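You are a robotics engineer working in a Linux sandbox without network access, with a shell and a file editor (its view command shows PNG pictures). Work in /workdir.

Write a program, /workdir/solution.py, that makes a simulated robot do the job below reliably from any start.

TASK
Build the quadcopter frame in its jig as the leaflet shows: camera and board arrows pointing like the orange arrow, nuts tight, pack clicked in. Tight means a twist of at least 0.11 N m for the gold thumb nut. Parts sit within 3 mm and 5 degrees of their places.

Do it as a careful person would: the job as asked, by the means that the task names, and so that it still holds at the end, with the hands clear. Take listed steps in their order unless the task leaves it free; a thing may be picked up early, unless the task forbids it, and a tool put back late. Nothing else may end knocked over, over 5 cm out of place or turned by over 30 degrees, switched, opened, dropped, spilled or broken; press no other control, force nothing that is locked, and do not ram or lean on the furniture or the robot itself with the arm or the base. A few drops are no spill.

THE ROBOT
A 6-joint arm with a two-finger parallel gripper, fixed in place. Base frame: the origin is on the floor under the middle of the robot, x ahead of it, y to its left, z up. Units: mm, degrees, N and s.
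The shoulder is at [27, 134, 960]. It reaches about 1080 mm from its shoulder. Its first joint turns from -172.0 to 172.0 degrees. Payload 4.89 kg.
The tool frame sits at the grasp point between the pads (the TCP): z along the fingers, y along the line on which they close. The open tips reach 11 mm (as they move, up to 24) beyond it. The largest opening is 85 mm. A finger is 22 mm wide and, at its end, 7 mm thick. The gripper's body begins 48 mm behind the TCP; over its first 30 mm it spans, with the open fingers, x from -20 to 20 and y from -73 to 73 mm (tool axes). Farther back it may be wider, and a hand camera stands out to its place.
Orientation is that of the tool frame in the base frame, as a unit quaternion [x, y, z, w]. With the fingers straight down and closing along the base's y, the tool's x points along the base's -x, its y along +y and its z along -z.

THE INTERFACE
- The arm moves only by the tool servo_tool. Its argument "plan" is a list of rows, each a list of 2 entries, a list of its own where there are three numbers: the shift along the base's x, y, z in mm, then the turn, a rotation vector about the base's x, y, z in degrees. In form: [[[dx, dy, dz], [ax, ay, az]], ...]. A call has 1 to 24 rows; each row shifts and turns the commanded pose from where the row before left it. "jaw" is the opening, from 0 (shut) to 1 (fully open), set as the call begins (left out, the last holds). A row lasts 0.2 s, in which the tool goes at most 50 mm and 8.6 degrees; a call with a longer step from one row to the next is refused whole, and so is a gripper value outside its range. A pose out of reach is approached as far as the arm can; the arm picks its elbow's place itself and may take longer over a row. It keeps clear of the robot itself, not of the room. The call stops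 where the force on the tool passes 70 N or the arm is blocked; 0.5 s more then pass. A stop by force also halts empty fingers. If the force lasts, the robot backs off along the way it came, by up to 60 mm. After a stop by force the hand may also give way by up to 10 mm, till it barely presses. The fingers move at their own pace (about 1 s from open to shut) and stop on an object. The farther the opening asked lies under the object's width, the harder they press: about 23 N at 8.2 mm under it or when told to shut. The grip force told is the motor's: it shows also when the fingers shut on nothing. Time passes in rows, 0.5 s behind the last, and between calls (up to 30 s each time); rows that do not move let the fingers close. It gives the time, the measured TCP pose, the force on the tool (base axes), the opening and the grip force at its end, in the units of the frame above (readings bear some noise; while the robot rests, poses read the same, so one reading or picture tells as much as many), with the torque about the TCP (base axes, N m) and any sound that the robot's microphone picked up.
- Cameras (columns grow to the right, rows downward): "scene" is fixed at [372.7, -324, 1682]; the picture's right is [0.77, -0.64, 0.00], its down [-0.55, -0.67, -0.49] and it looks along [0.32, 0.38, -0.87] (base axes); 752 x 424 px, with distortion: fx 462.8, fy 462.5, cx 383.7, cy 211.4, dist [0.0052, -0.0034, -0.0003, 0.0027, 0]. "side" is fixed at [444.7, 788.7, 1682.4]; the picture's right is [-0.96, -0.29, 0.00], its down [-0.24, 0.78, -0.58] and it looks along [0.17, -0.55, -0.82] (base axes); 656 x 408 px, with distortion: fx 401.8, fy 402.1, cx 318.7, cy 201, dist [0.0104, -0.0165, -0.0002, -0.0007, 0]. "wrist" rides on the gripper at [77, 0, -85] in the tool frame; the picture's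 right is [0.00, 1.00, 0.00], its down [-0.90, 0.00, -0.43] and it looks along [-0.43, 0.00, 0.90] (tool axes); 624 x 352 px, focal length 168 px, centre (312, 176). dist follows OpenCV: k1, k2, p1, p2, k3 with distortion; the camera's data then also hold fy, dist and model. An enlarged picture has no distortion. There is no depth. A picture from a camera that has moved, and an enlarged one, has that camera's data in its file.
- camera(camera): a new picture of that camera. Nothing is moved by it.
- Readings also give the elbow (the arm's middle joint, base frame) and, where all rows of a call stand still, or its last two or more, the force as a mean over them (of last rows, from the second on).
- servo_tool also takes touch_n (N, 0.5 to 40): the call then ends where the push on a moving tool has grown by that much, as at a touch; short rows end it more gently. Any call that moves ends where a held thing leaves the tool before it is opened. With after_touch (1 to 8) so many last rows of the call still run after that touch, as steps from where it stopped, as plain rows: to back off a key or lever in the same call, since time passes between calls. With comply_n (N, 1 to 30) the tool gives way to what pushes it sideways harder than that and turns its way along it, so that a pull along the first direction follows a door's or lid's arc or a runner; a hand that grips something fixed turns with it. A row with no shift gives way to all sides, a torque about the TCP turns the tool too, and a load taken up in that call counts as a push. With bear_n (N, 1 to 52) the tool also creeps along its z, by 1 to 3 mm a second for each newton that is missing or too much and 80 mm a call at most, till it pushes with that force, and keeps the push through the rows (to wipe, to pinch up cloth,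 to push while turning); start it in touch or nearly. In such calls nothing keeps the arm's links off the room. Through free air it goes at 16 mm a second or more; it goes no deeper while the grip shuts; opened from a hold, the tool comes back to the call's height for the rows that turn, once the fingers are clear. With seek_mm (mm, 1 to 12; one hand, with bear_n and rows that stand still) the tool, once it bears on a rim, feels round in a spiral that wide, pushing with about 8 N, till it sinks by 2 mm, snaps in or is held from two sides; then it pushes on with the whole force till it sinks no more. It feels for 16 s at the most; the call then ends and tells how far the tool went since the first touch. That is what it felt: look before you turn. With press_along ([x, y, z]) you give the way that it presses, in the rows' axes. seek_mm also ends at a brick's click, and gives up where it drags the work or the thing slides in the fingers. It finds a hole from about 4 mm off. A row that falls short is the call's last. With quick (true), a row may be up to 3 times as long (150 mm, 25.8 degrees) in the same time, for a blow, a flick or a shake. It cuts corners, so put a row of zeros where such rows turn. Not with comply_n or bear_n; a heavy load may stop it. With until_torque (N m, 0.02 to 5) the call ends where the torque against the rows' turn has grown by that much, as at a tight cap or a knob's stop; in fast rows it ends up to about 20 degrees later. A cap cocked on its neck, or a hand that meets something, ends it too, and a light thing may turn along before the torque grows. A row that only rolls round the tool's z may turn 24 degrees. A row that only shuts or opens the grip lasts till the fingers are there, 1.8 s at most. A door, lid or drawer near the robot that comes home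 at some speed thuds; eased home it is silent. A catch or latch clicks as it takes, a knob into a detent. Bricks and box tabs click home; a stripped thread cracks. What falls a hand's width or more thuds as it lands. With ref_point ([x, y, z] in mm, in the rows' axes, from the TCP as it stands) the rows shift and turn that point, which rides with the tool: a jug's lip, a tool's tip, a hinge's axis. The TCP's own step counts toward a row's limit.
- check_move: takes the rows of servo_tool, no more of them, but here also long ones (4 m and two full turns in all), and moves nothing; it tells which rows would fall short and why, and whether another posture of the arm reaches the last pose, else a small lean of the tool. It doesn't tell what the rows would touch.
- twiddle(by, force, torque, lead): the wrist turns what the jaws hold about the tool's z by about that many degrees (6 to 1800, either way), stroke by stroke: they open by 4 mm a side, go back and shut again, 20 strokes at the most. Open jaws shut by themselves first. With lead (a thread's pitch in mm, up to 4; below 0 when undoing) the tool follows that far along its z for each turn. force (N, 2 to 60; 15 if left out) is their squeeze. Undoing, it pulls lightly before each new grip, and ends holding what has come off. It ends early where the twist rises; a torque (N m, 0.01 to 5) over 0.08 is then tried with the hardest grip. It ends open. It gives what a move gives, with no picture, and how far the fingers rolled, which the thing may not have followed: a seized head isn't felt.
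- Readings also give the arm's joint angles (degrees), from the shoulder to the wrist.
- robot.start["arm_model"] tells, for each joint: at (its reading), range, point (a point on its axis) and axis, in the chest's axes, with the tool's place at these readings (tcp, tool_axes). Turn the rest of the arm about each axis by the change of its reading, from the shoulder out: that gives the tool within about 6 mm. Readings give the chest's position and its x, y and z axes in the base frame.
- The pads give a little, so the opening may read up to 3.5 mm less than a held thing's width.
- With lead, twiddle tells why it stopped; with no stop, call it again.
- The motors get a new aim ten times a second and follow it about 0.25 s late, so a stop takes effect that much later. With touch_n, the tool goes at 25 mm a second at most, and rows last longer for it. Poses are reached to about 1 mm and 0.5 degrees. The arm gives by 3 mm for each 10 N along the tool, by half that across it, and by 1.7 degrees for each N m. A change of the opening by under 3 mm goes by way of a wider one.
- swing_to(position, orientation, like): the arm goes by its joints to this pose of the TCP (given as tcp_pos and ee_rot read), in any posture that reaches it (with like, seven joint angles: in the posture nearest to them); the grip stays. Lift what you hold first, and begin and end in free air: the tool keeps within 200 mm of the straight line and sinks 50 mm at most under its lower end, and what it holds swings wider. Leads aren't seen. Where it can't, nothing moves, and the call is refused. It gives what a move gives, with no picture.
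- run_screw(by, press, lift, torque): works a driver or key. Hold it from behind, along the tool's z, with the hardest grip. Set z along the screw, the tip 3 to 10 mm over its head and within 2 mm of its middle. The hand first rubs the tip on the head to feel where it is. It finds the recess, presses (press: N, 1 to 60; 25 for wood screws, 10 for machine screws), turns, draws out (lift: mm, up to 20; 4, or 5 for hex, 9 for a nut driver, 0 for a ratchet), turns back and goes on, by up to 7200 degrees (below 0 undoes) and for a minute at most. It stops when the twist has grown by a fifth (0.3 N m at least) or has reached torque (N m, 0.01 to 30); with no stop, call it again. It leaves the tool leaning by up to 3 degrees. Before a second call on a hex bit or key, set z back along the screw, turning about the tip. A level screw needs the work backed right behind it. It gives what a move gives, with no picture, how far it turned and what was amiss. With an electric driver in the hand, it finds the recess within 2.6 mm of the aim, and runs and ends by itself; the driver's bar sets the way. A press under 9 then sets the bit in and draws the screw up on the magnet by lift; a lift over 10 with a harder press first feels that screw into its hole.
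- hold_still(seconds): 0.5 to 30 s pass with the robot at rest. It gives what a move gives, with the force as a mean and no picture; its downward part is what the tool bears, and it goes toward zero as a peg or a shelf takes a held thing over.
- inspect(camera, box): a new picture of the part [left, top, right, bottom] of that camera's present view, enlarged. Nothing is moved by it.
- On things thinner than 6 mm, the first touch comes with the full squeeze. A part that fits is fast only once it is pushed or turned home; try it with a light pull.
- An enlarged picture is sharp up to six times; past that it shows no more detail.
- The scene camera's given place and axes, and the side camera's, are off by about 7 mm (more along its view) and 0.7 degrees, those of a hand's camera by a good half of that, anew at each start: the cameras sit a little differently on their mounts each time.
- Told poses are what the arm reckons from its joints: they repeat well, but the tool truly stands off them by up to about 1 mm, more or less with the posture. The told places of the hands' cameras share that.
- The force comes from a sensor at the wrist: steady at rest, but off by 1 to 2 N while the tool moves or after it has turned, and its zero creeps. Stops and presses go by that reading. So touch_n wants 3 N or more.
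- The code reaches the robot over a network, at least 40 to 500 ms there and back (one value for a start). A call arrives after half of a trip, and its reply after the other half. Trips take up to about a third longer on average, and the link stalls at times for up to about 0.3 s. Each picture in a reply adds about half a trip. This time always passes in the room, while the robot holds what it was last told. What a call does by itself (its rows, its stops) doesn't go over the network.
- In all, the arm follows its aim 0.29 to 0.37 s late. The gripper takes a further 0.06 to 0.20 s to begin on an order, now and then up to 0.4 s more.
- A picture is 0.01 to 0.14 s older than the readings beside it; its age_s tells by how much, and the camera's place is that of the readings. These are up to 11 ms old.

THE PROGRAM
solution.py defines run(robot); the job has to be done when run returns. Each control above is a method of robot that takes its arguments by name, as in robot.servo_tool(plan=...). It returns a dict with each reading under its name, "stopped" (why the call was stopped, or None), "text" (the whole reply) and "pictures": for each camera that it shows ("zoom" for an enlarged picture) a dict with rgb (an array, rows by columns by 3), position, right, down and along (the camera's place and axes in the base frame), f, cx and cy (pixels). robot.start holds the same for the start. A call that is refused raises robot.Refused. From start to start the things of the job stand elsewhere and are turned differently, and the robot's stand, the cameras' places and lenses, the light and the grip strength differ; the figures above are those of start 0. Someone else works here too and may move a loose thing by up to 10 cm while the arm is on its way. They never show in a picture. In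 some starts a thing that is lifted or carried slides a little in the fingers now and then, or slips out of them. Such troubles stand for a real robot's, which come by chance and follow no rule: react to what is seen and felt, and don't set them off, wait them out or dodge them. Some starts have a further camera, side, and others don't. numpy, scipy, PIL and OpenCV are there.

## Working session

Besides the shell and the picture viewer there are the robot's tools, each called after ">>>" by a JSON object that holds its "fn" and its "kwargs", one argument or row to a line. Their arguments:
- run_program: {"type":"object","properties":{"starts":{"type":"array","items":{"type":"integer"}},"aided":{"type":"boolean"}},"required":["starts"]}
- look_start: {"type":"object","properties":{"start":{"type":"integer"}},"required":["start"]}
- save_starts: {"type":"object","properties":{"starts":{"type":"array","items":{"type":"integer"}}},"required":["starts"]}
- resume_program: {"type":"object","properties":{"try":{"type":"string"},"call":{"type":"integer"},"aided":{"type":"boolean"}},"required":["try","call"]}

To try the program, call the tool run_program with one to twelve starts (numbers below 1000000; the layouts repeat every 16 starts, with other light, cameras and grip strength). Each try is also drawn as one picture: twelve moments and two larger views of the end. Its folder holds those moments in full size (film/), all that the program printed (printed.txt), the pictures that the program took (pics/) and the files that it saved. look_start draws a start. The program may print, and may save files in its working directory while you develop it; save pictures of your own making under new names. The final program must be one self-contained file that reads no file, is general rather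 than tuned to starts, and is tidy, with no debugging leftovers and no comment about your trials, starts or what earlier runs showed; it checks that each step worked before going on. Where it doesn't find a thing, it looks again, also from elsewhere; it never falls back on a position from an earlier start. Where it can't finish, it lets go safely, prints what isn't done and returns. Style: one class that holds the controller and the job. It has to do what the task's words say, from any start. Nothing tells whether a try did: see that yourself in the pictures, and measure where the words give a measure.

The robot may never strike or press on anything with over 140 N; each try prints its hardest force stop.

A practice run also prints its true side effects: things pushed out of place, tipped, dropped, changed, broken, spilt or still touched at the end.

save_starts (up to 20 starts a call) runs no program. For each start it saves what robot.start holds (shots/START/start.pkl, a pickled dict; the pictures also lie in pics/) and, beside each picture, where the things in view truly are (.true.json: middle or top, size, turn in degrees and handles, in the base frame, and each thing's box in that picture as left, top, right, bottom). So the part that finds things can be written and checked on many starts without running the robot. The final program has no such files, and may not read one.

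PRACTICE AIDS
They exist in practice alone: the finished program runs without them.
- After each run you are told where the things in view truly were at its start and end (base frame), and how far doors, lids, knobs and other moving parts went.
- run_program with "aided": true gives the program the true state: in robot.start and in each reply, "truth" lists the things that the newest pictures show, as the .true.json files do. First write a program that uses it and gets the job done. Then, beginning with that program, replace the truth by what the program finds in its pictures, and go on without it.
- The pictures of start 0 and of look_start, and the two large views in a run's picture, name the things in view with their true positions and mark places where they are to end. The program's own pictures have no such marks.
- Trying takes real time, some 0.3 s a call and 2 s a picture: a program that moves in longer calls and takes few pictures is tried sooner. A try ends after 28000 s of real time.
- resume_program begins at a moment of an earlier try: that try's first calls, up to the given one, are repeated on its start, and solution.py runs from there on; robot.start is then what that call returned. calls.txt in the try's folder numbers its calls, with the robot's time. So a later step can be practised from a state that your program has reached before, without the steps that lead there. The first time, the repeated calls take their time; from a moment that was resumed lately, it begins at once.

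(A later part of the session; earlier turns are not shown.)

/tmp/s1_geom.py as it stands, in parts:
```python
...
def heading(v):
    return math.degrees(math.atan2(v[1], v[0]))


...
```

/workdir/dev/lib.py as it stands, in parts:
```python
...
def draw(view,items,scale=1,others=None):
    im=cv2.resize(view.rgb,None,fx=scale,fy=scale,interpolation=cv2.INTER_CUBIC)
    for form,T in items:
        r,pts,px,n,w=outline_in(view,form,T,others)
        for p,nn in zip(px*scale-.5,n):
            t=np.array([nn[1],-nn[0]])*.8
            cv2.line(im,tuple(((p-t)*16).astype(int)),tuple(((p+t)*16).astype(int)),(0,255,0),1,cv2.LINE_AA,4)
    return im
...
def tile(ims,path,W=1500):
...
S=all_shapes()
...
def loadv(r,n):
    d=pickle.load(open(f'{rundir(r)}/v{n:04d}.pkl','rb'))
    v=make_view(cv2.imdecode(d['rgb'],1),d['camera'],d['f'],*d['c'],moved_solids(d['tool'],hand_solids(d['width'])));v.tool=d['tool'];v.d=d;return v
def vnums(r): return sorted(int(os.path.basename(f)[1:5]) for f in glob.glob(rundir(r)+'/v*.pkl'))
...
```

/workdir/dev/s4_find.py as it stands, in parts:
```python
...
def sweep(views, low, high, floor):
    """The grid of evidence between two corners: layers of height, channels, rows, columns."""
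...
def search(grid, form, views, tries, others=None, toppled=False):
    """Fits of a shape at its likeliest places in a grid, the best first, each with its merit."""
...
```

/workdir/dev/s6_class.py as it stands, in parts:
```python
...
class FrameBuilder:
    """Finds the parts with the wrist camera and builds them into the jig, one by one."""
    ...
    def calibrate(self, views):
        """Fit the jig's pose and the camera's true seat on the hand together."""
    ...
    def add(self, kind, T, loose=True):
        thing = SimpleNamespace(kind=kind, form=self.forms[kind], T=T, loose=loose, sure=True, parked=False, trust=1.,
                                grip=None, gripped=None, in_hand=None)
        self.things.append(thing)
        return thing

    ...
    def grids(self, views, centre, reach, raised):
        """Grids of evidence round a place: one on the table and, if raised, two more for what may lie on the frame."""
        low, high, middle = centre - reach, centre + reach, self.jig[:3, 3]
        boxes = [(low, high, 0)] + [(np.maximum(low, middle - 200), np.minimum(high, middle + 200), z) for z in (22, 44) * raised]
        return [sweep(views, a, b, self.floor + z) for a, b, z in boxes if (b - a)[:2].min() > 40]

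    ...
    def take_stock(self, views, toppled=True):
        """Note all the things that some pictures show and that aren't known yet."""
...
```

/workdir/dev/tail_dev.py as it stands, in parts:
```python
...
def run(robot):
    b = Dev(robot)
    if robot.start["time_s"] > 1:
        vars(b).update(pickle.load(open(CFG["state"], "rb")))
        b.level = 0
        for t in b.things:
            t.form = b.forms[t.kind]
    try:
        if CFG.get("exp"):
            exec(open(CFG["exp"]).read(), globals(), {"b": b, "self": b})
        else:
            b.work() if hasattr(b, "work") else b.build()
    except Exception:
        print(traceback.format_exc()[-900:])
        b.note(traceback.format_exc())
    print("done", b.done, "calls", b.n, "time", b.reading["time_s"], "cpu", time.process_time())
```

>>> {"fn": "run_program", "kwargs": {
  "starts": [101,102,103,104,105,106,107,108,109,111,112,115]
}}

```text
start 101: the program ran to its end; ended at 123 s after 59 calls; force stops 0; side effects: none; picture: runs/018_start101/film.png
truly, at the start (base frame, mm): studded bottom plate middle [617.0, 264.0, 778.0], turned -36.0 degrees; motor arm middle [869.0, 599.0, 766.0], turned 155.0 degrees; motor arm middle [696.0, 565.0, 765.0], turned 41.0 degrees; motor arm middle [867.0, 432.0, 775.0], turned 174.0 degrees; motor arm middle [646.0, 450.0, 763.0], turned 35.0 degrees; red clamp plate middle [865.0, -52.0, 759.0], turned -90.0 degrees; blue speed controller middle [865.0, -145.0, 759.0], turned 0.0 degrees; green flight controller middle [865.0, -228.0, 759.0], turned 90.0 degrees; purple video board middle [785.0, -228.0, 759.0], turned -90.0 degrees; orange camera mount middle [804.0, 263.0, 756.0], turned -87.0 degrees; blue aerial mount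 middle [600.0, -163.0, 749.0], turned 44.0 degrees; clip plate middle [687.0, 106.0, 763.0], turned 9.0 degrees; gold thumb nut middle [721.0, -237.0, 751.0], turned -91.0 degrees; gold thumb nut middle [707.0, 12.0, 745.0], turned 38.0 degrees; gold thumb nut middle [761.0, -52.0, 751.0], turned 41.0 degrees; yellow clip-in pack middle [971.0, -200.0, 755.0], turned 99.0 degrees
truly, at the end (base frame, mm): studded bottom plate middle [617.0, 264.0, 778.0], turned -36.0 degrees; motor arm middle [869.0, 599.0, 766.0], turned 155.0 degrees; motor arm middle [696.0, 565.0, 765.0], turned 41.0 degrees; motor arm middle [867.0, 432.0, 775.0], turned 174.0 degrees; motor arm middle [646.0, 450.0, 763.0], turned 35.0 degrees; red clamp plate middle [865.0, -52.0, 759.0], turned -90.0 degrees; blue speed controller middle [865.0, -145.0, 759.0], turned 0.0 degrees; green flight controller middle [865.0, -228.0, 759.0], turned 90.0 degrees; purple video board middle [785.0, -228.0, 759.0], turned -90.0 degrees; orange camera mount middle [804.0, 263.0, 756.0], turned -87.0 degrees; blue aerial mount middle [600.0, -163.0, 749.0], turned 44.0 degrees; clip plate middle [687.0, 106.0, 763.0], turned 9.0 degrees; gold thumb nut middle [721.0, -237.0, 751.0], turned -91.0 degrees; gold thumb nut middle [707.0, 12.0, 745.0], turned 38.0 degrees; gold thumb nut middle [761.0, -52.0, 751.0], turned 41.0 degrees; yellow clip-in pack middle [971.0, -200.0, 755.0], turned 99.0 degrees
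t.T[:3, 3] @ self.jig[:3, 0])]):
            ~~~~~~~~~~~~^^^^^^^^^^^^^
  File "solution.py", line 1690, in g
    r = f(self, *a, **k)
  File "solution.py", line 1179, in examine
    found = self.best_fit(thing, views, 25) if views else None
            ~~~~~~~~~~~~~^^^^^^^^^^^^^^^^^^
  File "solution.py", line 1690, in g
    r = f(self, *a, **k)
  File "solution.py", line 1164, in best_fit
    starts = [f.T for grid in grids for f in search(grid, form, views, 8, others, best.merit < .45)[:4]]
                                             ~~~~~~^^^^^^^^^^^^^^^^^^^^^^^^^^^^^^^^^^^^^^^^^^^^^^^^
  File "solution.py", line 704, in search
    for how, T in [(how, T) for how in form.ways + [form.toppled] * toppled for T in slide(grid, form, how, tries)]:
                                                   ~~~~~~~~~~~~~~~^~~~~~~~~
TypeError: can't multiply sequence by non-int of type 'numpy.bool'

done 0 calls 59 time 122.3 cpu 26.007110361

start 102: the program ran to its end; ended at 119 s after 75 calls; force stops 0; side effects: none; picture: runs/018_start102/film.png
truly, at the start (base frame, mm): studded bottom plate middle [760.0, 206.0, 769.0], turned -6.0 degrees; motor arm middle [715.0, 706.0, 759.0], turned 36.0 degrees; motor arm middle [601.0, 409.0, 765.0], turned 115.0 degrees; motor arm middle [835.0, 580.0, 765.0], turned 152.0 degrees; motor arm middle [585.0, 525.0, 763.0], turned 29.0 degrees; red clamp plate middle [815.0, -2.0, 759.0], turned -90.0 degrees; blue speed controller middle [815.0, -95.0, 759.0], turned 0.0 degrees; green flight controller middle [815.0, -178.0, 759.0], turned 90.0 degrees; purple video board middle [735.0, -178.0, 759.0], turned -90.0 degrees; orange camera mount middle [542.0, -142.0, 756.0], turned -23.0 degrees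; blue aerial mount middle [682.0, -26.0, 755.0], turned -87.0 degrees; clip plate middle [568.0, 67.0, 762.0], turned 83.0 degrees; gold thumb nut middle [826.0, 318.0, 747.0], turned 2.0 degrees; gold thumb nut middle [592.0, -193.0, 745.0], turned 165.0 degrees; gold thumb nut middle [993.0, -109.0, 745.0], turned -153.0 degrees; gold thumb nut middle [899.0, -174.0, 745.0], turned -2.0 degrees
truly, at the end (base frame, mm): studded bottom plate middle [760.0, 206.0, 769.0], turned -6.0 degrees; motor arm middle [715.0, 706.0, 759.0], turned 36.0 degrees; motor arm middle [601.0, 409.0, 765.0], turned 115.0 degrees; motor arm middle [835.0, 580.0, 765.0], turned 152.0 degrees; motor arm middle [585.0, 525.0, 763.0], turned 29.0 degrees; red clamp plate middle [815.0, -2.0, 759.0], turned -90.0 degrees; blue speed controller middle [815.0, -95.0, 759.0], turned 0.0 degrees; green flight controller middle [815.0, -178.0, 759.0], turned 90.0 degrees; purple video board middle [735.0, -178.0, 759.0], turned -90.0 degrees; orange camera mount middle [542.0, -142.0, 756.0], turned -23.0 degrees; blue aerial mount middle [682.0, -26.0, 755.0], turned -87.0 degrees; clip plate middle [568.0, 67.0, 762.0], turned 83.0 degrees; gold thumb nut middle [826.0, 318.0, 747.0], turned 2.0 degrees; gold thumb nut middle [592.0, -193.0, 745.0], turned 165.0 degrees; gold thumb nut middle [993.0, -109.0, 745.0], turned -153.0 degrees; gold thumb nut middle [899.0, -174.0, 745.0], turned -2.0 degrees
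t.T[:3, 3] @ self.jig[:3, 0])]):
            ~~~~~~~~~~~~^^^^^^^^^^^^^
  File "solution.py", line 1690, in g
    r = f(self, *a, **k)
  File "solution.py", line 1179, in examine
    found = self.best_fit(thing, views, 25) if views else None
            ~~~~~~~~~~~~~^^^^^^^^^^^^^^^^^^
  File "solution.py", line 1690, in g
    r = f(self, *a, **k)
  File "solution.py", line 1164, in best_fit
    starts = [f.T for grid in grids for f in search(grid, form, views, 8, others, best.merit < .45)[:4]]
                                             ~~~~~~^^^^^^^^^^^^^^^^^^^^^^^^^^^^^^^^^^^^^^^^^^^^^^^^
  File "solution.py", line 704, in search
    for how, T in [(how, T) for how in form.ways + [form.toppled] * toppled for T in slide(grid, form, how, tries)]:
                                                   ~~~~~~~~~~~~~~~^~~~~~~~~
TypeError: can't multiply sequence by non-int of type 'numpy.bool'

done 0 calls 75 time 119.4 cpu 27.458177037

start 103: the program ran to its end; ended at 123 s after 59 calls; force stops 0; side effects: none; picture: runs/018_start103/film.png
truly, at the start (base frame, mm): studded bottom plate middle [602.0, 186.0, 778.0], turned -166.0 degrees; motor arm middle [749.0, 440.0, 765.0], turned -91.0 degrees; motor arm middle [598.0, 466.0, 762.0], turned -64.0 degrees; motor arm middle [878.0, 218.0, 751.0], turned -82.0 degrees; motor arm middle [812.0, 74.0, 765.0], turned 73.0 degrees; red clamp plate middle [815.0, -102.0, 759.0], turned -90.0 degrees; blue speed controller middle [815.0, -195.0, 759.0], turned 0.0 degrees; green flight controller middle [815.0, -278.0, 759.0], turned 90.0 degrees; purple video board middle [735.0, -278.0, 759.0], turned -90.0 degrees; orange camera mount middle [710.0, -405.0, 756.0], turned -109.0 degrees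; blue aerial mount middle [664.0, 47.0, 762.0], turned 79.0 degrees; clip plate middle [547.0, -215.0, 747.0], turned 67.0 degrees; gold thumb nut middle [796.0, -43.0, 748.0], turned 162.0 degrees; gold thumb nut middle [868.0, -26.0, 745.0], turned 107.0 degrees; gold thumb nut middle [679.0, 135.0, 751.0], turned -111.0 degrees; gold thumb nut middle [870.0, 60.0, 745.0], turned -151.0 degrees
truly, at the end (base frame, mm): studded bottom plate middle [602.0, 186.0, 778.0], turned -166.0 degrees; motor arm middle [749.0, 440.0, 765.0], turned -91.0 degrees; motor arm middle [598.0, 466.0, 762.0], turned -64.0 degrees; motor arm middle [878.0, 218.0, 751.0], turned -82.0 degrees; motor arm middle [812.0, 74.0, 765.0], turned 73.0 degrees; red clamp plate middle [815.0, -102.0, 759.0], turned -90.0 degrees; blue speed controller middle [815.0, -195.0, 759.0], turned 0.0 degrees; green flight controller middle [815.0, -278.0, 759.0], turned 90.0 degrees; purple video board middle [735.0, -278.0, 759.0], turned -90.0 degrees; orange camera mount middle [710.0, -405.0, 756.0], turned -109.0 degrees; blue aerial mount middle [664.0, 47.0, 762.0], turned 79.0 degrees; clip plate middle [547.0, -215.0, 747.0], turned 67.0 degrees; gold thumb nut middle [796.0, -43.0, 748.0], turned 162.0 degrees; gold thumb nut middle [868.0, -26.0, 745.0], turned 107.0 degrees; gold thumb nut middle [679.0, 135.0, 751.0], turned -111.0 degrees; gold thumb nut middle [870.0, 60.0, 745.0], turned -151.0 degrees
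t.T[:3, 3] @ self.jig[:3, 0])]):
            ~~~~~~~~~~~~^^^^^^^^^^^^^
  File "solution.py", line 1690, in g
    r = f(self, *a, **k)
  File "solution.py", line 1179, in examine
    found = self.best_fit(thing, views, 25) if views else None
            ~~~~~~~~~~~~~^^^^^^^^^^^^^^^^^^
  File "solution.py", line 1690, in g
    r = f(self, *a, **k)
  File "solution.py", line 1164, in best_fit
    starts = [f.T for grid in grids for f in search(grid, form, views, 8, others, best.merit < .45)[:4]]
                                             ~~~~~~^^^^^^^^^^^^^^^^^^^^^^^^^^^^^^^^^^^^^^^^^^^^^^^^
  File "solution.py", line 704, in search
    for how, T in [(how, T) for how in form.ways + [form.toppled] * toppled for T in slide(grid, form, how, tries)]:
                                                   ~~~~~~~~~~~~~~~^~~~~~~~~
TypeError: can't multiply sequence by non-int of type 'numpy.bool'

done 0 calls 59 time 122.1 cpu 29.0732505

start 104: the program ran to its end; ended at 107 s after 55 calls; force stops 0; side effects: none; picture: runs/018_start104/film.png
truly, at the start (base frame, mm): studded bottom plate middle [591.0, 204.0, 775.0], turned -90.0 degrees; motor arm middle [918.0, 377.0, 763.0], turned 63.0 degrees; motor arm middle [767.0, 57.0, 765.0], turned -64.0 degrees; motor arm middle [799.0, 350.0, 775.0], turned 50.0 degrees; motor arm middle [771.0, 230.0, 766.0], turned -163.0 degrees; red clamp plate middle [865.0, -152.0, 759.0], turned -90.0 degrees; blue speed controller middle [865.0, -245.0, 759.0], turned 0.0 degrees; green flight controller middle [865.0, -328.0, 759.0], turned 90.0 degrees; purple video board middle [785.0, -328.0, 759.0], turned -90.0 degrees; orange camera mount middle [836.0, -439.0, 756.0], turned 42.0 degrees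; blue aerial mount middle [786.0, -200.0, 755.0], turned 167.0 degrees; clip plate middle [608.0, -184.0, 759.0], turned 70.0 degrees; gold thumb nut middle [838.0, 33.0, 751.0], turned 112.0 degrees; gold thumb nut middle [712.0, -122.0, 751.0], turned -131.0 degrees; gold thumb nut middle [719.0, -71.0, 747.0], turned -6.0 degrees; gold thumb nut middle [1004.0, -201.0, 745.0], turned 163.0 degrees
truly, at the end (base frame, mm): studded bottom plate middle [591.0, 204.0, 775.0], turned -90.0 degrees; motor arm middle [918.0, 377.0, 763.0], turned 63.0 degrees; motor arm middle [767.0, 57.0, 765.0], turned -64.0 degrees; motor arm middle [799.0, 350.0, 775.0], turned 50.0 degrees; motor arm middle [771.0, 230.0, 766.0], turned -163.0 degrees; red clamp plate middle [865.0, -152.0, 759.0], turned -90.0 degrees; blue speed controller middle [865.0, -245.0, 759.0], turned 0.0 degrees; green flight controller middle [865.0, -328.0, 759.0], turned 90.0 degrees; purple video board middle [785.0, -328.0, 759.0], turned -90.0 degrees; orange camera mount middle [836.0, -439.0, 756.0], turned 42.0 degrees; blue aerial mount middle [786.0, -200.0, 755.0], turned 167.0 degrees; clip plate middle [608.0, -184.0, 759.0], turned 70.0 degrees; gold thumb nut middle [838.0, 33.0, 751.0], turned 112.0 degrees; gold thumb nut middle [712.0, -122.0, 751.0], turned -131.0 degrees; gold thumb nut middle [719.0, -71.0, 747.0], turned -6.0 degrees; gold thumb nut middle [1004.0, -201.0, 745.0], turned 163.0 degrees
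t.T[:3, 3] @ self.jig[:3, 0])]):
            ~~~~~~~~~~~~^^^^^^^^^^^^^
  File "solution.py", line 1690, in g
    r = f(self, *a, **k)
  File "solution.py", line 1179, in examine
    found = self.best_fit(thing, views, 25) if views else None
            ~~~~~~~~~~~~~^^^^^^^^^^^^^^^^^^
  File "solution.py", line 1690, in g
    r = f(self, *a, **k)
  File "solution.py", line 1164, in best_fit
    starts = [f.T for grid in grids for f in search(grid, form, views, 8, others, best.merit < .45)[:4]]
                                             ~~~~~~^^^^^^^^^^^^^^^^^^^^^^^^^^^^^^^^^^^^^^^^^^^^^^^^
  File "solution.py", line 704, in search
    for how, T in [(how, T) for how in form.ways + [form.toppled] * toppled for T in slide(grid, form, how, tries)]:
                                                   ~~~~~~~~~~~~~~~^~~~~~~~~
TypeError: can't multiply sequence by non-int of type 'numpy.bool'

done 0 calls 55 time 106.2 cpu 25.269177258

start 105: the program ran to its end; ended at 109 s after 51 calls; force stops 0; side effects: none; picture: runs/018_start105/film.png
truly, at the start (base frame, mm): studded bottom plate middle [629.0, 77.0, 777.0], turned -46.0 degrees; motor arm middle [781.0, 539.0, 766.0], turned -142.0 degrees; motor arm middle [605.0, 374.0, 762.0], turned -75.0 degrees; motor arm middle [772.0, 430.0, 778.0], turned 13.0 degrees; motor arm middle [792.0, 127.0, 765.0], turned -10.0 degrees; red clamp plate middle [815.0, -102.0, 759.0], turned -90.0 degrees; blue speed controller middle [815.0, -195.0, 759.0], turned 0.0 degrees; green flight controller middle [815.0, -278.0, 759.0], turned 90.0 degrees; purple video board middle [735.0, -278.0, 759.0], turned -90.0 degrees; orange camera mount middle [711.0, 221.0, 756.0], turned -76.0 degrees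; blue aerial mount middle [776.0, 11.0, 753.0], turned -120.0 degrees; clip plate middle [510.0, -180.0, 750.0], turned -80.0 degrees; gold thumb nut middle [872.0, -315.0, 747.0], turned 99.0 degrees; gold thumb nut middle [754.0, -117.0, 751.0], turned 73.0 degrees; gold thumb nut middle [554.0, -196.0, 745.0], turned 102.0 degrees; gold thumb nut middle [637.0, -1.0, 748.0], turned -10.0 degrees
truly, at the end (base frame, mm): studded bottom plate middle [629.0, 77.0, 777.0], turned -46.0 degrees; motor arm middle [781.0, 539.0, 766.0], turned -142.0 degrees; motor arm middle [605.0, 374.0, 762.0], turned -75.0 degrees; motor arm middle [772.0, 430.0, 778.0], turned 13.0 degrees; motor arm middle [792.0, 127.0, 765.0], turned -10.0 degrees; red clamp plate middle [815.0, -102.0, 759.0], turned -90.0 degrees; blue speed controller middle [815.0, -195.0, 759.0], turned 0.0 degrees; green flight controller middle [815.0, -278.0, 759.0], turned 90.0 degrees; purple video board middle [735.0, -278.0, 759.0], turned -90.0 degrees; orange camera mount middle [711.0, 221.0, 756.0], turned -76.0 degrees; blue aerial mount middle [776.0, 11.0, 753.0], turned -120.0 degrees; clip plate middle [510.0, -180.0, 750.0], turned -80.0 degrees; gold thumb nut middle [907.0, -270.0, 747.0], turned 109.0 degrees; gold thumb nut middle [754.0, -117.0, 751.0], turned 73.0 degrees; gold thumb nut middle [554.0, -196.0, 745.0], turned 102.0 degrees; gold thumb nut middle [637.0, -1.0, 748.0], turned -10.0 degrees
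t.T[:3, 3] @ self.jig[:3, 0])]):
            ~~~~~~~~~~~~^^^^^^^^^^^^^
  File "solution.py", line 1690, in g
    r = f(self, *a, **k)
  File "solution.py", line 1179, in examine
    found = self.best_fit(thing, views, 25) if views else None
            ~~~~~~~~~~~~~^^^^^^^^^^^^^^^^^^
  File "solution.py", line 1690, in g
    r = f(self, *a, **k)
  File "solution.py", line 1164, in best_fit
    starts = [f.T for grid in grids for f in search(grid, form, views, 8, others, best.merit < .45)[:4]]
                                             ~~~~~~^^^^^^^^^^^^^^^^^^^^^^^^^^^^^^^^^^^^^^^^^^^^^^^^
  File "solution.py", line 704, in search
    for how, T in [(how, T) for how in form.ways + [form.toppled] * toppled for T in slide(grid, form, how, tries)]:
                                                   ~~~~~~~~~~~~~~~^~~~~~~~~
TypeError: can't multiply sequence by non-int of type 'numpy.bool'

done 0 calls 51 time 108.7 cpu 25.703143193

start 106: the program ran to its end; ended at 95 s after 51 calls; force stops 0; side effects: none; picture: runs/018_start106/film.png
truly, at the start (base frame, mm): studded bottom plate middle [642.0, 126.0, 778.0], turned -102.0 degrees; motor arm middle [784.0, 248.0, 751.0], turned -173.0 degrees; motor arm middle [754.0, 569.0, 759.0], turned 0.0 degrees; motor arm middle [776.0, 106.0, 771.0], turned -60.0 degrees; motor arm middle [761.0, 471.0, 772.0], turned -84.0 degrees; red clamp plate middle [810.0, -76.0, 759.0], turned -84.0 degrees; blue speed controller middle [820.0, -169.0, 759.0], turned 6.0 degrees; green flight controller middle [830.0, -251.0, 759.0], turned 96.0 degrees; purple video board middle [750.0, -260.0, 759.0], turned -84.0 degrees; orange camera mount middle [557.0, -307.0, 756.0], turned -93.0 degrees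; blue aerial mount middle [727.0, -409.0, 749.0], turned -169.0 degrees; clip plate middle [531.0, -86.0, 760.0], turned 81.0 degrees; gold thumb nut middle [869.0, 44.0, 745.0], turned -87.0 degrees; gold thumb nut middle [812.0, -376.0, 745.0], turned -80.0 degrees; gold thumb nut middle [697.0, 34.0, 751.0], turned 77.0 degrees; yellow clip-in pack middle [623.0, -178.0, 759.0], turned 50.0 degrees
truly, at the end (base frame, mm): studded bottom plate middle [642.0, 126.0, 778.0], turned -102.0 degrees; motor arm middle [784.0, 248.0, 751.0], turned -173.0 degrees; motor arm middle [754.0, 569.0, 759.0], turned 0.0 degrees; motor arm middle [776.0, 106.0, 771.0], turned -60.0 degrees; motor arm middle [761.0, 471.0, 772.0], turned -84.0 degrees; red clamp plate middle [810.0, -76.0, 759.0], turned -84.0 degrees; blue speed controller middle [820.0, -169.0, 759.0], turned 6.0 degrees; green flight controller middle [830.0, -251.0, 759.0], turned 96.0 degrees; purple video board middle [750.0, -260.0, 759.0], turned -84.0 degrees; orange camera mount middle [557.0, -307.0, 756.0], turned -93.0 degrees; blue aerial mount middle [758.0, -343.0, 749.0], turned -162.0 degrees; clip plate middle [531.0, -86.0, 760.0], turned 81.0 degrees; gold thumb nut middle [869.0, 44.0, 745.0], turned -87.0 degrees; gold thumb nut middle [812.0, -376.0, 745.0], turned -80.0 degrees; gold thumb nut middle [697.0, 34.0, 751.0], turned 77.0 degrees; yellow clip-in pack middle [623.0, -178.0, 759.0], turned 50.0 degrees
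t.T[:3, 3] @ self.jig[:3, 0])]):
            ~~~~~~~~~~~~^^^^^^^^^^^^^
  File "solution.py", line 1690, in g
    r = f(self, *a, **k)
  File "solution.py", line 1179, in examine
    found = self.best_fit(thing, views, 25) if views else None
            ~~~~~~~~~~~~~^^^^^^^^^^^^^^^^^^
  File "solution.py", line 1690, in g
    r = f(self, *a, **k)
  File "solution.py", line 1164, in best_fit
    starts = [f.T for grid in grids for f in search(grid, form, views, 8, others, best.merit < .45)[:4]]
                                             ~~~~~~^^^^^^^^^^^^^^^^^^^^^^^^^^^^^^^^^^^^^^^^^^^^^^^^
  File "solution.py", line 704, in search
    for how, T in [(how, T) for how in form.ways + [form.toppled] * toppled for T in slide(grid, form, how, tries)]:
                                                   ~~~~~~~~~~~~~~~^~~~~~~~~
TypeError: can't multiply sequence by non-int of type 'numpy.bool'

done 0 calls 51 time 94.4 cpu 25.458803611

start 107: the program ran to its end; ended at 117 s after 67 calls; force stops 0; side effects: none; picture: runs/018_start107/film.png
truly, at the start (base frame, mm): studded bottom plate middle [656.0, 178.0, 769.0], turned -4.0 degrees; motor arm middle [909.0, 406.0, 766.0], turned 106.0 degrees; motor arm middle [814.0, 377.0, 774.0], turned -45.0 degrees; motor arm middle [759.0, 254.0, 770.0], turned -176.0 degrees; motor arm middle [919.0, 200.0, 765.0], turned 125.0 degrees; red clamp plate middle [915.0, -206.0, 759.0], turned -90.0 degrees; blue speed controller middle [915.0, -299.0, 759.0], turned 0.0 degrees; green flight controller middle [915.0, -382.0, 759.0], turned 90.0 degrees; purple video board middle [835.0, -382.0, 759.0], turned -90.0 degrees; orange camera mount middle [855.0, -270.0, 762.0], turned 174.0 degrees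; blue aerial mount middle [840.0, -467.0, 750.0], turned 137.0 degrees; clip plate middle [790.0, 23.0, 765.0], turned -55.0 degrees; gold thumb nut middle [749.0, -367.0, 751.0], turned -33.0 degrees; gold thumb nut middle [993.0, 34.0, 745.0], turned 49.0 degrees; gold thumb nut middle [792.0, -133.0, 745.0], turned 78.0 degrees; gold thumb nut middle [656.0, -261.0, 745.0], turned -112.0 degrees
truly, at the end (base frame, mm): studded bottom plate middle [656.0, 178.0, 769.0], turned -4.0 degrees; motor arm middle [909.0, 406.0, 766.0], turned 106.0 degrees; motor arm middle [814.0, 377.0, 774.0], turned -45.0 degrees; motor arm middle [759.0, 254.0, 770.0], turned -176.0 degrees; motor arm middle [919.0, 200.0, 765.0], turned 125.0 degrees; red clamp plate middle [915.0, -206.0, 759.0], turned -90.0 degrees; blue speed controller middle [915.0, -299.0, 759.0], turned 0.0 degrees; green flight controller middle [915.0, -382.0, 759.0], turned 90.0 degrees; purple video board middle [835.0, -382.0, 759.0], turned -90.0 degrees; orange camera mount middle [855.0, -270.0, 762.0], turned 174.0 degrees; blue aerial mount middle [840.0, -467.0, 750.0], turned 137.0 degrees; clip plate middle [790.0, 23.0, 765.0], turned -55.0 degrees; gold thumb nut middle [749.0, -367.0, 751.0], turned -33.0 degrees; gold thumb nut middle [993.0, 34.0, 745.0], turned 49.0 degrees; gold thumb nut middle [792.0, -133.0, 745.0], turned 78.0 degrees; gold thumb nut middle [656.0, -261.0, 745.0], turned -112.0 degrees
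t.T[:3, 3] @ self.jig[:3, 0])]):
            ~~~~~~~~~~~~^^^^^^^^^^^^^
  File "solution.py", line 1690, in g
    r = f(self, *a, **k)
  File "solution.py", line 1179, in examine
    found = self.best_fit(thing, views, 25) if views else None
            ~~~~~~~~~~~~~^^^^^^^^^^^^^^^^^^
  File "solution.py", line 1690, in g
    r = f(self, *a, **k)
  File "solution.py", line 1164, in best_fit
    starts = [f.T for grid in grids for f in search(grid, form, views, 8, others, best.merit < .45)[:4]]
                                             ~~~~~~^^^^^^^^^^^^^^^^^^^^^^^^^^^^^^^^^^^^^^^^^^^^^^^^
  File "solution.py", line 704, in search
    for how, T in [(how, T) for how in form.ways + [form.toppled] * toppled for T in slide(grid, form, how, tries)]:
                                                   ~~~~~~~~~~~~~~~^~~~~~~~~
TypeError: can't multiply sequence by non-int of type 'numpy.bool'

done 0 calls 67 time 116.3 cpu 27.176575567

start 108: the program ran to its end; ended at 28 s after 12 calls; force stops 0; side effects: none; picture: runs/018_start108/film.png
truly, at the start (base frame, mm): studded bottom plate middle [657.0, 61.0, 778.0], turned -115.0 degrees; motor arm middle [768.0, 542.0, 775.0], turned -164.0 degrees; motor arm middle [548.0, 380.0, 759.0], turned -34.0 degrees; motor arm middle [739.0, 243.0, 751.0], turned 179.0 degrees; motor arm middle [731.0, 409.0, 777.0], turned 129.0 degrees; red clamp plate middle [815.0, -102.0, 759.0], turned -90.0 degrees; blue speed controller middle [815.0, -195.0, 759.0], turned 0.0 degrees; green flight controller middle [815.0, -278.0, 759.0], turned 90.0 degrees; purple video board middle [735.0, -278.0, 759.0], turned -90.0 degrees; orange camera mount middle [536.0, -185.0, 756.0], turned -101.0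 degrees; blue aerial mount middle [647.0, -293.0, 752.0], turned -34.0 degrees; clip plate middle [547.0, 76.0, 765.0], turned 77.0 degrees; gold thumb nut middle [682.0, -398.0, 745.0], turned -61.0 degrees; gold thumb nut middle [639.0, 134.0, 749.0], turned -153.0 degrees; gold thumb nut middle [725.0, -37.0, 745.0], turned -54.0 degrees; gold thumb nut middle [780.0, 106.0, 751.0], turned -162.0 degrees
truly, at the end (base frame, mm): studded bottom plate middle [657.0, 61.0, 778.0], turned -115.0 degrees; motor arm middle [768.0, 542.0, 775.0], turned -164.0 degrees; motor arm middle [548.0, 380.0, 759.0], turned -34.0 degrees; motor arm middle [739.0, 243.0, 751.0], turned 179.0 degrees; motor arm middle [731.0, 409.0, 777.0], turned 129.0 degrees; red clamp plate middle [815.0, -102.0, 759.0], turned -90.0 degrees; blue speed controller middle [815.0, -195.0, 759.0], turned 0.0 degrees; green flight controller middle [815.0, -278.0, 759.0], turned 90.0 degrees; purple video board middle [735.0, -278.0, 759.0], turned -90.0 degrees; orange camera mount middle [536.0, -185.0, 756.0], turned -101.0 degrees; blue aerial mount middle [647.0, -293.0, 752.0], turned -34.0 degrees; clip plate middle [547.0, 76.0, 765.0], turned 77.0 degrees; gold thumb nut middle [682.0, -398.0, 745.0], turned -61.0 degrees; gold thumb nut middle [639.0, 134.0, 749.0], turned -153.0 degrees; gold thumb nut middle [725.0, -37.0, 745.0], turned -54.0 degrees; gold thumb nut middle [780.0, 106.0, 751.0], turned -162.0 degrees
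Stopped, as the jig is not in sight. Not fitted: bottom, arm, arm, arm, arm, clamp, blue, green, purple, aerial, camera, clip, nut, nut, nut, nut, pack
done 0 calls 12 time 28.3 cpu 11.616879449

start 109: the program ran to its end; ended at 114 s after 67 calls; force stops 0; side effects: none; picture: runs/018_start109/film.png
truly, at the start (base frame, mm): studded bottom plate middle [588.0, 212.0, 773.0], turned 104.0 degrees; motor arm middle [849.0, 397.0, 775.0], turned 162.0 degrees; motor arm middle [776.0, 297.0, 775.0], turned 80.0 degrees; motor arm middle [737.0, -7.0, 765.0], turned -111.0 degrees; motor arm middle [884.0, -4.0, 765.0], turned -108.0 degrees; red clamp plate middle [855.0, -192.0, 759.0], turned -90.0 degrees; blue speed controller middle [855.0, -285.0, 759.0], turned 0.0 degrees; green flight controller middle [856.0, -368.0, 759.0], turned 90.0 degrees; purple video board middle [776.0, -368.0, 759.0], turned -90.0 degrees; orange camera mount middle [739.0, -268.0, 762.0], turned -156.0 degrees; blue aerial mount middle [753.0, -451.0, 750.0], turned 52.0 degrees; clip plate middle [568.0, -233.0, 757.0], turned -93.0 degrees; gold thumb nut middle [750.0, 107.0, 751.0], turned 104.0 degrees; gold thumb nut middle [925.0, 28.0, 745.0], turned -87.0 degrees; gold thumb nut middle [963.0, -416.0, 745.0], turned 133.0 degrees; gold thumb nut middle [621.0, -418.0, 745.0], turned -104.0 degrees
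truly, at the end (base frame, mm): studded bottom plate middle [588.0, 212.0, 773.0], turned 104.0 degrees; motor arm middle [849.0, 397.0, 775.0], turned 162.0 degrees; motor arm middle [776.0, 297.0, 775.0], turned 80.0 degrees; motor arm middle [737.0, -7.0, 765.0], turned -111.0 degrees; motor arm middle [884.0, -4.0, 765.0], turned -108.0 degrees; red clamp plate middle [855.0, -192.0, 759.0], turned -90.0 degrees; blue speed controller middle [855.0, -285.0, 759.0], turned 0.0 degrees; green flight controller middle [856.0, -368.0, 759.0], turned 90.0 degrees; purple video board middle [776.0, -368.0, 759.0], turned -90.0 degrees; orange camera mount middle [739.0, -268.0, 762.0], turned -156.0 degrees; blue aerial mount middle [753.0, -451.0, 750.0], turned 52.0 degrees; clip plate middle [568.0, -233.0, 757.0], turned -93.0 degrees; gold thumb nut middle [750.0, 107.0, 751.0], turned 104.0 degrees; gold thumb nut middle [925.0, 28.0, 745.0], turned -87.0 degrees; gold thumb nut middle [963.0, -416.0, 745.0], turned 133.0 degrees; gold thumb nut middle [621.0, -418.0, 745.0], turned -104.0 degrees
t.T[:3, 3] @ self.jig[:3, 0])]):
            ~~~~~~~~~~~~^^^^^^^^^^^^^
  File "solution.py", line 1690, in g
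    r = f(self, *a, **k)
  File "solution.py", line 1179, in examine
    found = self.best_fit(thing, views, 25) if views else None
            ~~~~~~~~~~~~~^^^^^^^^^^^^^^^^^^
  File "solution.py", line 1690, in g
    r = f(self, *a, **k)
  File "solution.py", line 1164, in best_fit
    starts = [f.T for grid in grids for f in search(grid, form, views, 8, others, best.merit < .45)[:4]]
                                             ~~~~~~^^^^^^^^^^^^^^^^^^^^^^^^^^^^^^^^^^^^^^^^^^^^^^^^
  File "solution.py", line 704, in search
    for how, T in [(how, T) for how in form.ways + [form.toppled] * toppled for T in slide(grid, form, how, tries)]:
                                                   ~~~~~~~~~~~~~~~^~~~~~~~~
TypeError: can't multiply sequence by non-int of type 'numpy.bool'

done 0 calls 67 time 113.7 cpu 29.88660213

start 111: the program ran to its end; ended at 102 s after 51 calls; force stops 0; side effects: none; picture: runs/018_start111/film.png
truly, at the start (base frame, mm): studded bottom plate middle [643.0, 123.0, 781.0], turned -89.0 degrees; motor arm middle [933.0, 436.0, 768.0], turned -35.0 degrees; motor arm middle [728.0, 382.0, 759.0], turned -90.0 degrees; motor arm middle [841.0, 252.0, 770.0], turned 122.0 degrees; motor arm middle [737.0, 176.0, 764.0], turned 92.0 degrees; red clamp plate middle [915.0, -152.0, 759.0], turned -90.0 degrees; blue speed controller middle [915.0, -245.0, 759.0], turned 0.0 degrees; green flight controller middle [915.0, -328.0, 759.0], turned 90.0 degrees; purple video board middle [835.0, -328.0, 759.0], turned -90.0 degrees; orange camera mount middle [797.0, 144.0, 761.0], turned -180.0 degrees; blue aerial mount middle [787.0, -187.0, 755.0], turned -123.0 degrees; clip plate middle [706.0, -50.0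, 763.0], turned -178.0 degrees; gold thumb nut middle [941.0, 94.0, 751.0], turned 44.0 degrees; gold thumb nut middle [971.0, -228.0, 747.0], turned 90.0 degrees; gold thumb nut middle [1019.0, -314.0, 745.0], turned 93.0 degrees; gold thumb nut middle [741.0, -378.0, 751.0], turned 0.0 degrees
truly, at the end (base frame, mm): studded bottom plate middle [643.0, 123.0, 781.0], turned -89.0 degrees; motor arm middle [933.0, 436.0, 768.0], turned -35.0 degrees; motor arm middle [728.0, 382.0, 759.0], turned -90.0 degrees; motor arm middle [841.0, 252.0, 770.0], turned 122.0 degrees; motor arm middle [737.0, 176.0, 764.0], turned 92.0 degrees; red clamp plate middle [915.0, -152.0, 759.0], turned -90.0 degrees; blue speed controller middle [915.0, -245.0, 759.0], turned 0.0 degrees; green flight controller middle [915.0, -328.0, 759.0], turned 90.0 degrees; purple video board middle [835.0, -328.0, 759.0], turned -90.0 degrees; orange camera mount middle [797.0, 144.0, 761.0], turned -180.0 degrees; blue aerial mount middle [787.0, -187.0, 755.0], turned -123.0 degrees; clip plate middle [706.0, -50.0, 763.0], turned -178.0 degrees; gold thumb nut middle [941.0, 94.0, 751.0], turned 44.0 degrees; gold thumb nut middle [971.0, -228.0, 747.0], turned 90.0 degrees; gold thumb nut middle [1019.0, -314.0, 745.0], turned 93.0 degrees; gold thumb nut middle [741.0, -378.0, 751.0], turned 0.0 degrees
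t.T[:3, 3] @ self.jig[:3, 0])]):
            ~~~~~~~~~~~~^^^^^^^^^^^^^
  File "solution.py", line 1690, in g
    r = f(self, *a, **k)
  File "solution.py", line 1179, in examine
    found = self.best_fit(thing, views, 25) if views else None
            ~~~~~~~~~~~~~^^^^^^^^^^^^^^^^^^
  File "solution.py", line 1690, in g
    r = f(self, *a, **k)
  File "solution.py", line 1164, in best_fit
    starts = [f.T for grid in grids for f in search(grid, form, views, 8, others, best.merit < .45)[:4]]
                                             ~~~~~~^^^^^^^^^^^^^^^^^^^^^^^^^^^^^^^^^^^^^^^^^^^^^^^^
  File "solution.py", line 704, in search
    for how, T in [(how, T) for how in form.ways + [form.toppled] * toppled for T in slide(grid, form, how, tries)]:
                                                   ~~~~~~~~~~~~~~~^~~~~~~~~
TypeError: can't multiply sequence by non-int of type 'numpy.bool'

done 0 calls 51 time 102.1 cpu 29.368500983

start 112: the program ran to its end; ended at 113 s after 63 calls; force stops 0; side effects: none; picture: runs/018_start112/film.png
truly, at the start (base frame, mm): studded bottom plate middle [626.0, 173.0, 776.0], turned 11.0 degrees; motor arm middle [786.0, 463.0, 775.0], turned -171.0 degrees; motor arm middle [750.0, 640.0, 759.0], turned -31.0 degrees; motor arm middle [555.0, 306.0, 772.0], turned 167.0 degrees; motor arm middle [830.0, 309.0, 765.0], turned 57.0 degrees; red clamp plate middle [815.0, -52.0, 759.0], turned -90.0 degrees; blue speed controller middle [815.0, -145.0, 759.0], turned 0.0 degrees; green flight controller middle [815.0, -228.0, 759.0], turned 90.0 degrees; purple video board middle [735.0, -228.0, 759.0], turned -90.0 degrees; orange camera mount middle [967.0, -112.0, 756.0], turned 82.0 degrees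; blue aerial mount middle [780.0, 44.0, 753.0], turned -146.0 degrees; clip plate middle [536.0, 16.0, 762.0], turned -75.0 degrees; gold thumb nut middle [691.0, -171.0, 751.0], turned 156.0 degrees; gold thumb nut middle [696.0, 45.0, 751.0], turned -105.0 degrees; gold thumb nut middle [562.0, -100.0, 745.0], turned -161.0 degrees; gold thumb nut middle [899.0, -204.0, 745.0], turned -71.0 degrees
truly, at the end (base frame, mm): studded bottom plate middle [626.0, 173.0, 776.0], turned 11.0 degrees; motor arm middle [786.0, 463.0, 775.0], turned -171.0 degrees; motor arm middle [750.0, 640.0, 759.0], turned -31.0 degrees; motor arm middle [555.0, 306.0, 772.0], turned 167.0 degrees; motor arm middle [830.0, 309.0, 765.0], turned 57.0 degrees; red clamp plate middle [815.0, -52.0, 759.0], turned -90.0 degrees; blue speed controller middle [815.0, -145.0, 759.0], turned 0.0 degrees; green flight controller middle [815.0, -228.0, 759.0], turned 90.0 degrees; purple video board middle [735.0, -228.0, 759.0], turned -90.0 degrees; orange camera mount middle [967.0, -112.0, 756.0], turned 82.0 degrees; blue aerial mount middle [780.0, 44.0, 753.0], turned -146.0 degrees; clip plate middle [536.0, 16.0, 762.0], turned -75.0 degrees; gold thumb nut middle [691.0, -171.0, 751.0], turned 156.0 degrees; gold thumb nut middle [696.0, 45.0, 751.0], turned -105.0 degrees; gold thumb nut middle [562.0, -100.0, 745.0], turned -161.0 degrees; gold thumb nut middle [899.0, -204.0, 745.0], turned -71.0 degrees
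t.T[:3, 3] @ self.jig[:3, 0])]):
            ~~~~~~~~~~~~^^^^^^^^^^^^^
  File "solution.py", line 1690, in g
    r = f(self, *a, **k)
  File "solution.py", line 1179, in examine
    found = self.best_fit(thing, views, 25) if views else None
            ~~~~~~~~~~~~~^^^^^^^^^^^^^^^^^^
  File "solution.py", line 1690, in g
    r = f(self, *a, **k)
  File "solution.py", line 1164, in best_fit
    starts = [f.T for grid in grids for f in search(grid, form, views, 8, others, best.merit < .45)[:4]]
                                             ~~~~~~^^^^^^^^^^^^^^^^^^^^^^^^^^^^^^^^^^^^^^^^^^^^^^^^
  File "solution.py", line 704, in search
    for how, T in [(how, T) for how in form.ways + [form.toppled] * toppled for T in slide(grid, form, how, tries)]:
                                                   ~~~~~~~~~~~~~~~^~~~~~~~~
TypeError: can't multiply sequence by non-int of type 'numpy.bool'

done 0 calls 63 time 112.6 cpu 29.285539283

start 115: the program did not end by itself; ended at 70 s after 47 calls; force stops 0; side effects: none; picture: runs/018_start115/film.png
truly, at the start (base frame, mm): studded bottom plate middle [592.0, 217.0, 781.0], turned -105.0 degrees; motor arm middle [871.0, 588.0, 759.0], turned -157.0 degrees; motor arm middle [755.0, 249.0, 751.0], turned -176.0 degrees; motor arm middle [774.0, 517.0, 765.0], turned -2.0 degrees; motor arm middle [786.0, 101.0, 769.0], turned -118.0 degrees; red clamp plate middle [865.0, -102.0, 759.0], turned -90.0 degrees; blue speed controller middle [865.0, -195.0, 759.0], turned 0.0 degrees; green flight controller middle [865.0, -278.0, 759.0], turned 90.0 degrees; purple video board middle [785.0, -278.0, 759.0], turned -90.0 degrees; orange camera mount middle [903.0, 85.0, 756.0], turned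 -162.0 degrees; blue aerial mount middle [1044.0, -311.0, 749.0], turned -124.0 degrees; clip plate middle [633.0, -24.0, 760.0], turned 90.0 degrees; gold thumb nut middle [764.0, 200.0, 751.0], turned -82.0 degrees; gold thumb nut middle [965.0, -232.0, 745.0], turned -131.0 degrees; gold thumb nut middle [819.0, 5.0, 751.0], turned -109.0 degrees; gold thumb nut middle [729.0, -384.0, 745.0], turned 94.0 degrees
truly, at the end (base frame, mm): studded bottom plate middle [592.0, 217.0, 781.0], turned -105.0 degrees; motor arm middle [871.0, 588.0, 759.0], turned -157.0 degrees; motor arm middle [755.0, 249.0, 751.0], turned -176.0 degrees; motor arm middle [774.0, 517.0, 765.0], turned -2.0 degrees; motor arm middle [786.0, 101.0, 769.0], turned -118.0 degrees; red clamp plate middle [865.0, -102.0, 759.0], turned -90.0 degrees; blue speed controller middle [865.0, -195.0, 759.0], turned 0.0 degrees; green flight controller middle [865.0, -278.0, 759.0], turned 90.0 degrees; purple video board middle [785.0, -278.0, 759.0], turned -90.0 degrees; orange camera mount middle [903.0, 85.0, 756.0], turned -162.0 degrees; blue aerial mount middle [1044.0, -311.0, 749.0], turned -124.0 degrees; clip plate middle [633.0, -24.0, 760.0], turned 90.0 degrees; gold thumb nut middle [764.0, 200.0, 751.0], turned -82.0 degrees; gold thumb nut middle [965.0, -232.0, 745.0], turned -131.0 degrees; gold thumb nut middle [819.0, 5.0, 751.0], turned -109.0 degrees; gold thumb nut middle [729.0, -384.0, 745.0], turned 94.0 degrees
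```

```bash
cd /workdir/dev; sed -i 's/form.ways + \[form.toppled\] \* toppled/form.ways + [form.toppled][:int(toppled)]/' s4_find.py; sed -i 's/for z in (22, 44) \* raised\]/for z in (22, 44) if raised]/' s6_class.py; sed -i 's/print(traceback.format_exc()\[-900:\])/print(traceback.format_exc()[-120:])/' tail_dev.py; ls ../runs/018_start115 | head -30 | tr '\n' ' '; cat ../runs/018_start115/printed.txt; tail -5 ../runs/018_start115/log.txt | cut -c1-200; tail -3 ../runs/018_start115/calls.txt; python - <<'E'
exec(open('/workdir/dev/lib.py').read())
r='018_start108';V=[loadv(r,n) for n in vnums(r)]
form=S['jig']
for k in (2,5):
  for floor in 740+np.array([0,-20,20]):
    F=search(sweep(V[:k],(400,-700),(1150,800),floor),form,V[:k],8)
    print(k,floor,[(round(f.score,2),round(f.merit,2),f.T[:3,3].round(),round(heading(f.T[:3,0]))) for f in F[:2]])
tile([draw(v,[(form,F[0].T)]) for v in V[:2]],'/tmp/a.png')
E
```

```text
calls.txt film film.png log.txt pics printed.txt solution.py v0003.pkl v0005.pkl v0007.pkl v0009.pkl v0011.pkl v0013.pkl v0015.pkl v0017.pkl v0019.pkl v0021.pkl v0023.pkl v0025.pkl v0027.pkl v0029.pkl v0031.pkl v0033.pkl v0035.pkl v0037.pkl v0039.pkl v0041.pkl v0043.pkl v0045.pkl v0047.pkl   47   69.2 recognised <leaflet [1054.6   41.7  870.5] yaw -81 tilt 0> <board tray [ 797.3 -190.1  753.4] yaw -90 tilt 0>
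  47   69.2 recognised <arm tray [794.2 388.2 748.4] yaw -90 tilt 0> <plate tray [599.5  79.4 749.4] yaw -90 tilt 0>
45 66.8 s inspect
46 69.2 s servo_tool
47 69.4 s inspect
2 740 [(0.5, np.float64(0.0), array([751.,  97., 748.]), -90), (0.11, np.float64(0.0), array([745., 107., 745.]), -84)]
2 720 [(0.1, np.float64(0.05), array([874.,  44., 728.]), 90), (0.16, np.float64(0.02), array([770.,  94., 724.]), -90)]
2 760 [(0.12, np.float64(0.06), array([853., 250., 762.]), 80), (0.21, np.float64(0.05), array([740., 106., 764.]), -91)]
5 740 [(0.1, np.float64(0.0), array([747., 107., 742.]), -83), (0.21, np.float64(0.0), array([906.,  97., 749.]), 90)]
5 720 [(0.12, np.float64(0.04), array([1023.,   41.,  726.]), -90), (0.21, np.float64(0.0), array([756.,  96., 734.]), -90)]
5 760 [(0.15, np.float64(0.04), array([741., 106., 764.]), -89), (0.54, np.float64(0.0), array([751.,  98., 748.]), -90)]
```

View /tmp/a.png

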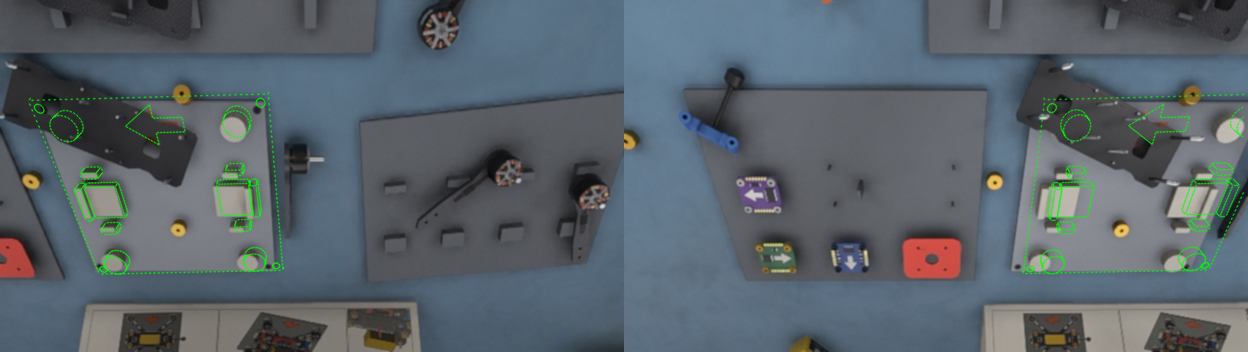

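```bash
free -m; cat /sys/fs/cgroup/memory.max /sys/fs/cgroup/memory.peak /sys/fs/cgroup/memory.events 2>/dev/null; nproc; dmesg 2>/dev/null | tail -3; cd /workdir/dev; cat > t12.py <<'E'
exec(open('/workdir/dev/lib.py').read())
import resource
r='018_start115';V=[loadv(r,n) for n in vnums(r)]
print(resource.getrusage(0).ru_maxrss/1e3)
b=FrameBuilder(_R); d=V[-1].d
b.jig=search(sweep(V[:2],(400,-700),(1150,800),740),S['jig'],V[:2],8)[0].T
print(resource.getrusage(0).ru_maxrss/1e3)
b.calibrate(V[14:15]+V[-6:]); b.add('jig',b.jig,False)
b.examine=lambda t,l: setattr(t,'sure',True) or True
t=time.time();b.take_stock(V[2:17]+V[-6::3],False);print(time.time()-t)
print([t.kind for t in b.things]);print(resource.getrusage(0).ru_maxrss/1e3)
E
python t12.py
```

```text
               total        used        free      shared  buff/cache   available
Mem:            3984         338        3528          13         340        3646
Swap:              0           0           0
2
130.888
641.252
14.970579147338867
['jig', 'leaflet', 'board tray', 'arm tray', 'plate tray', 'clamp', 'purple', 'clip', 'green', 'bottom', 'blue', 'pack', 'camera', 'aerial', 'nut', 'nut', 'arm', 'nut', 'arm', 'arm', 'nut', 'arm']
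663.68
```

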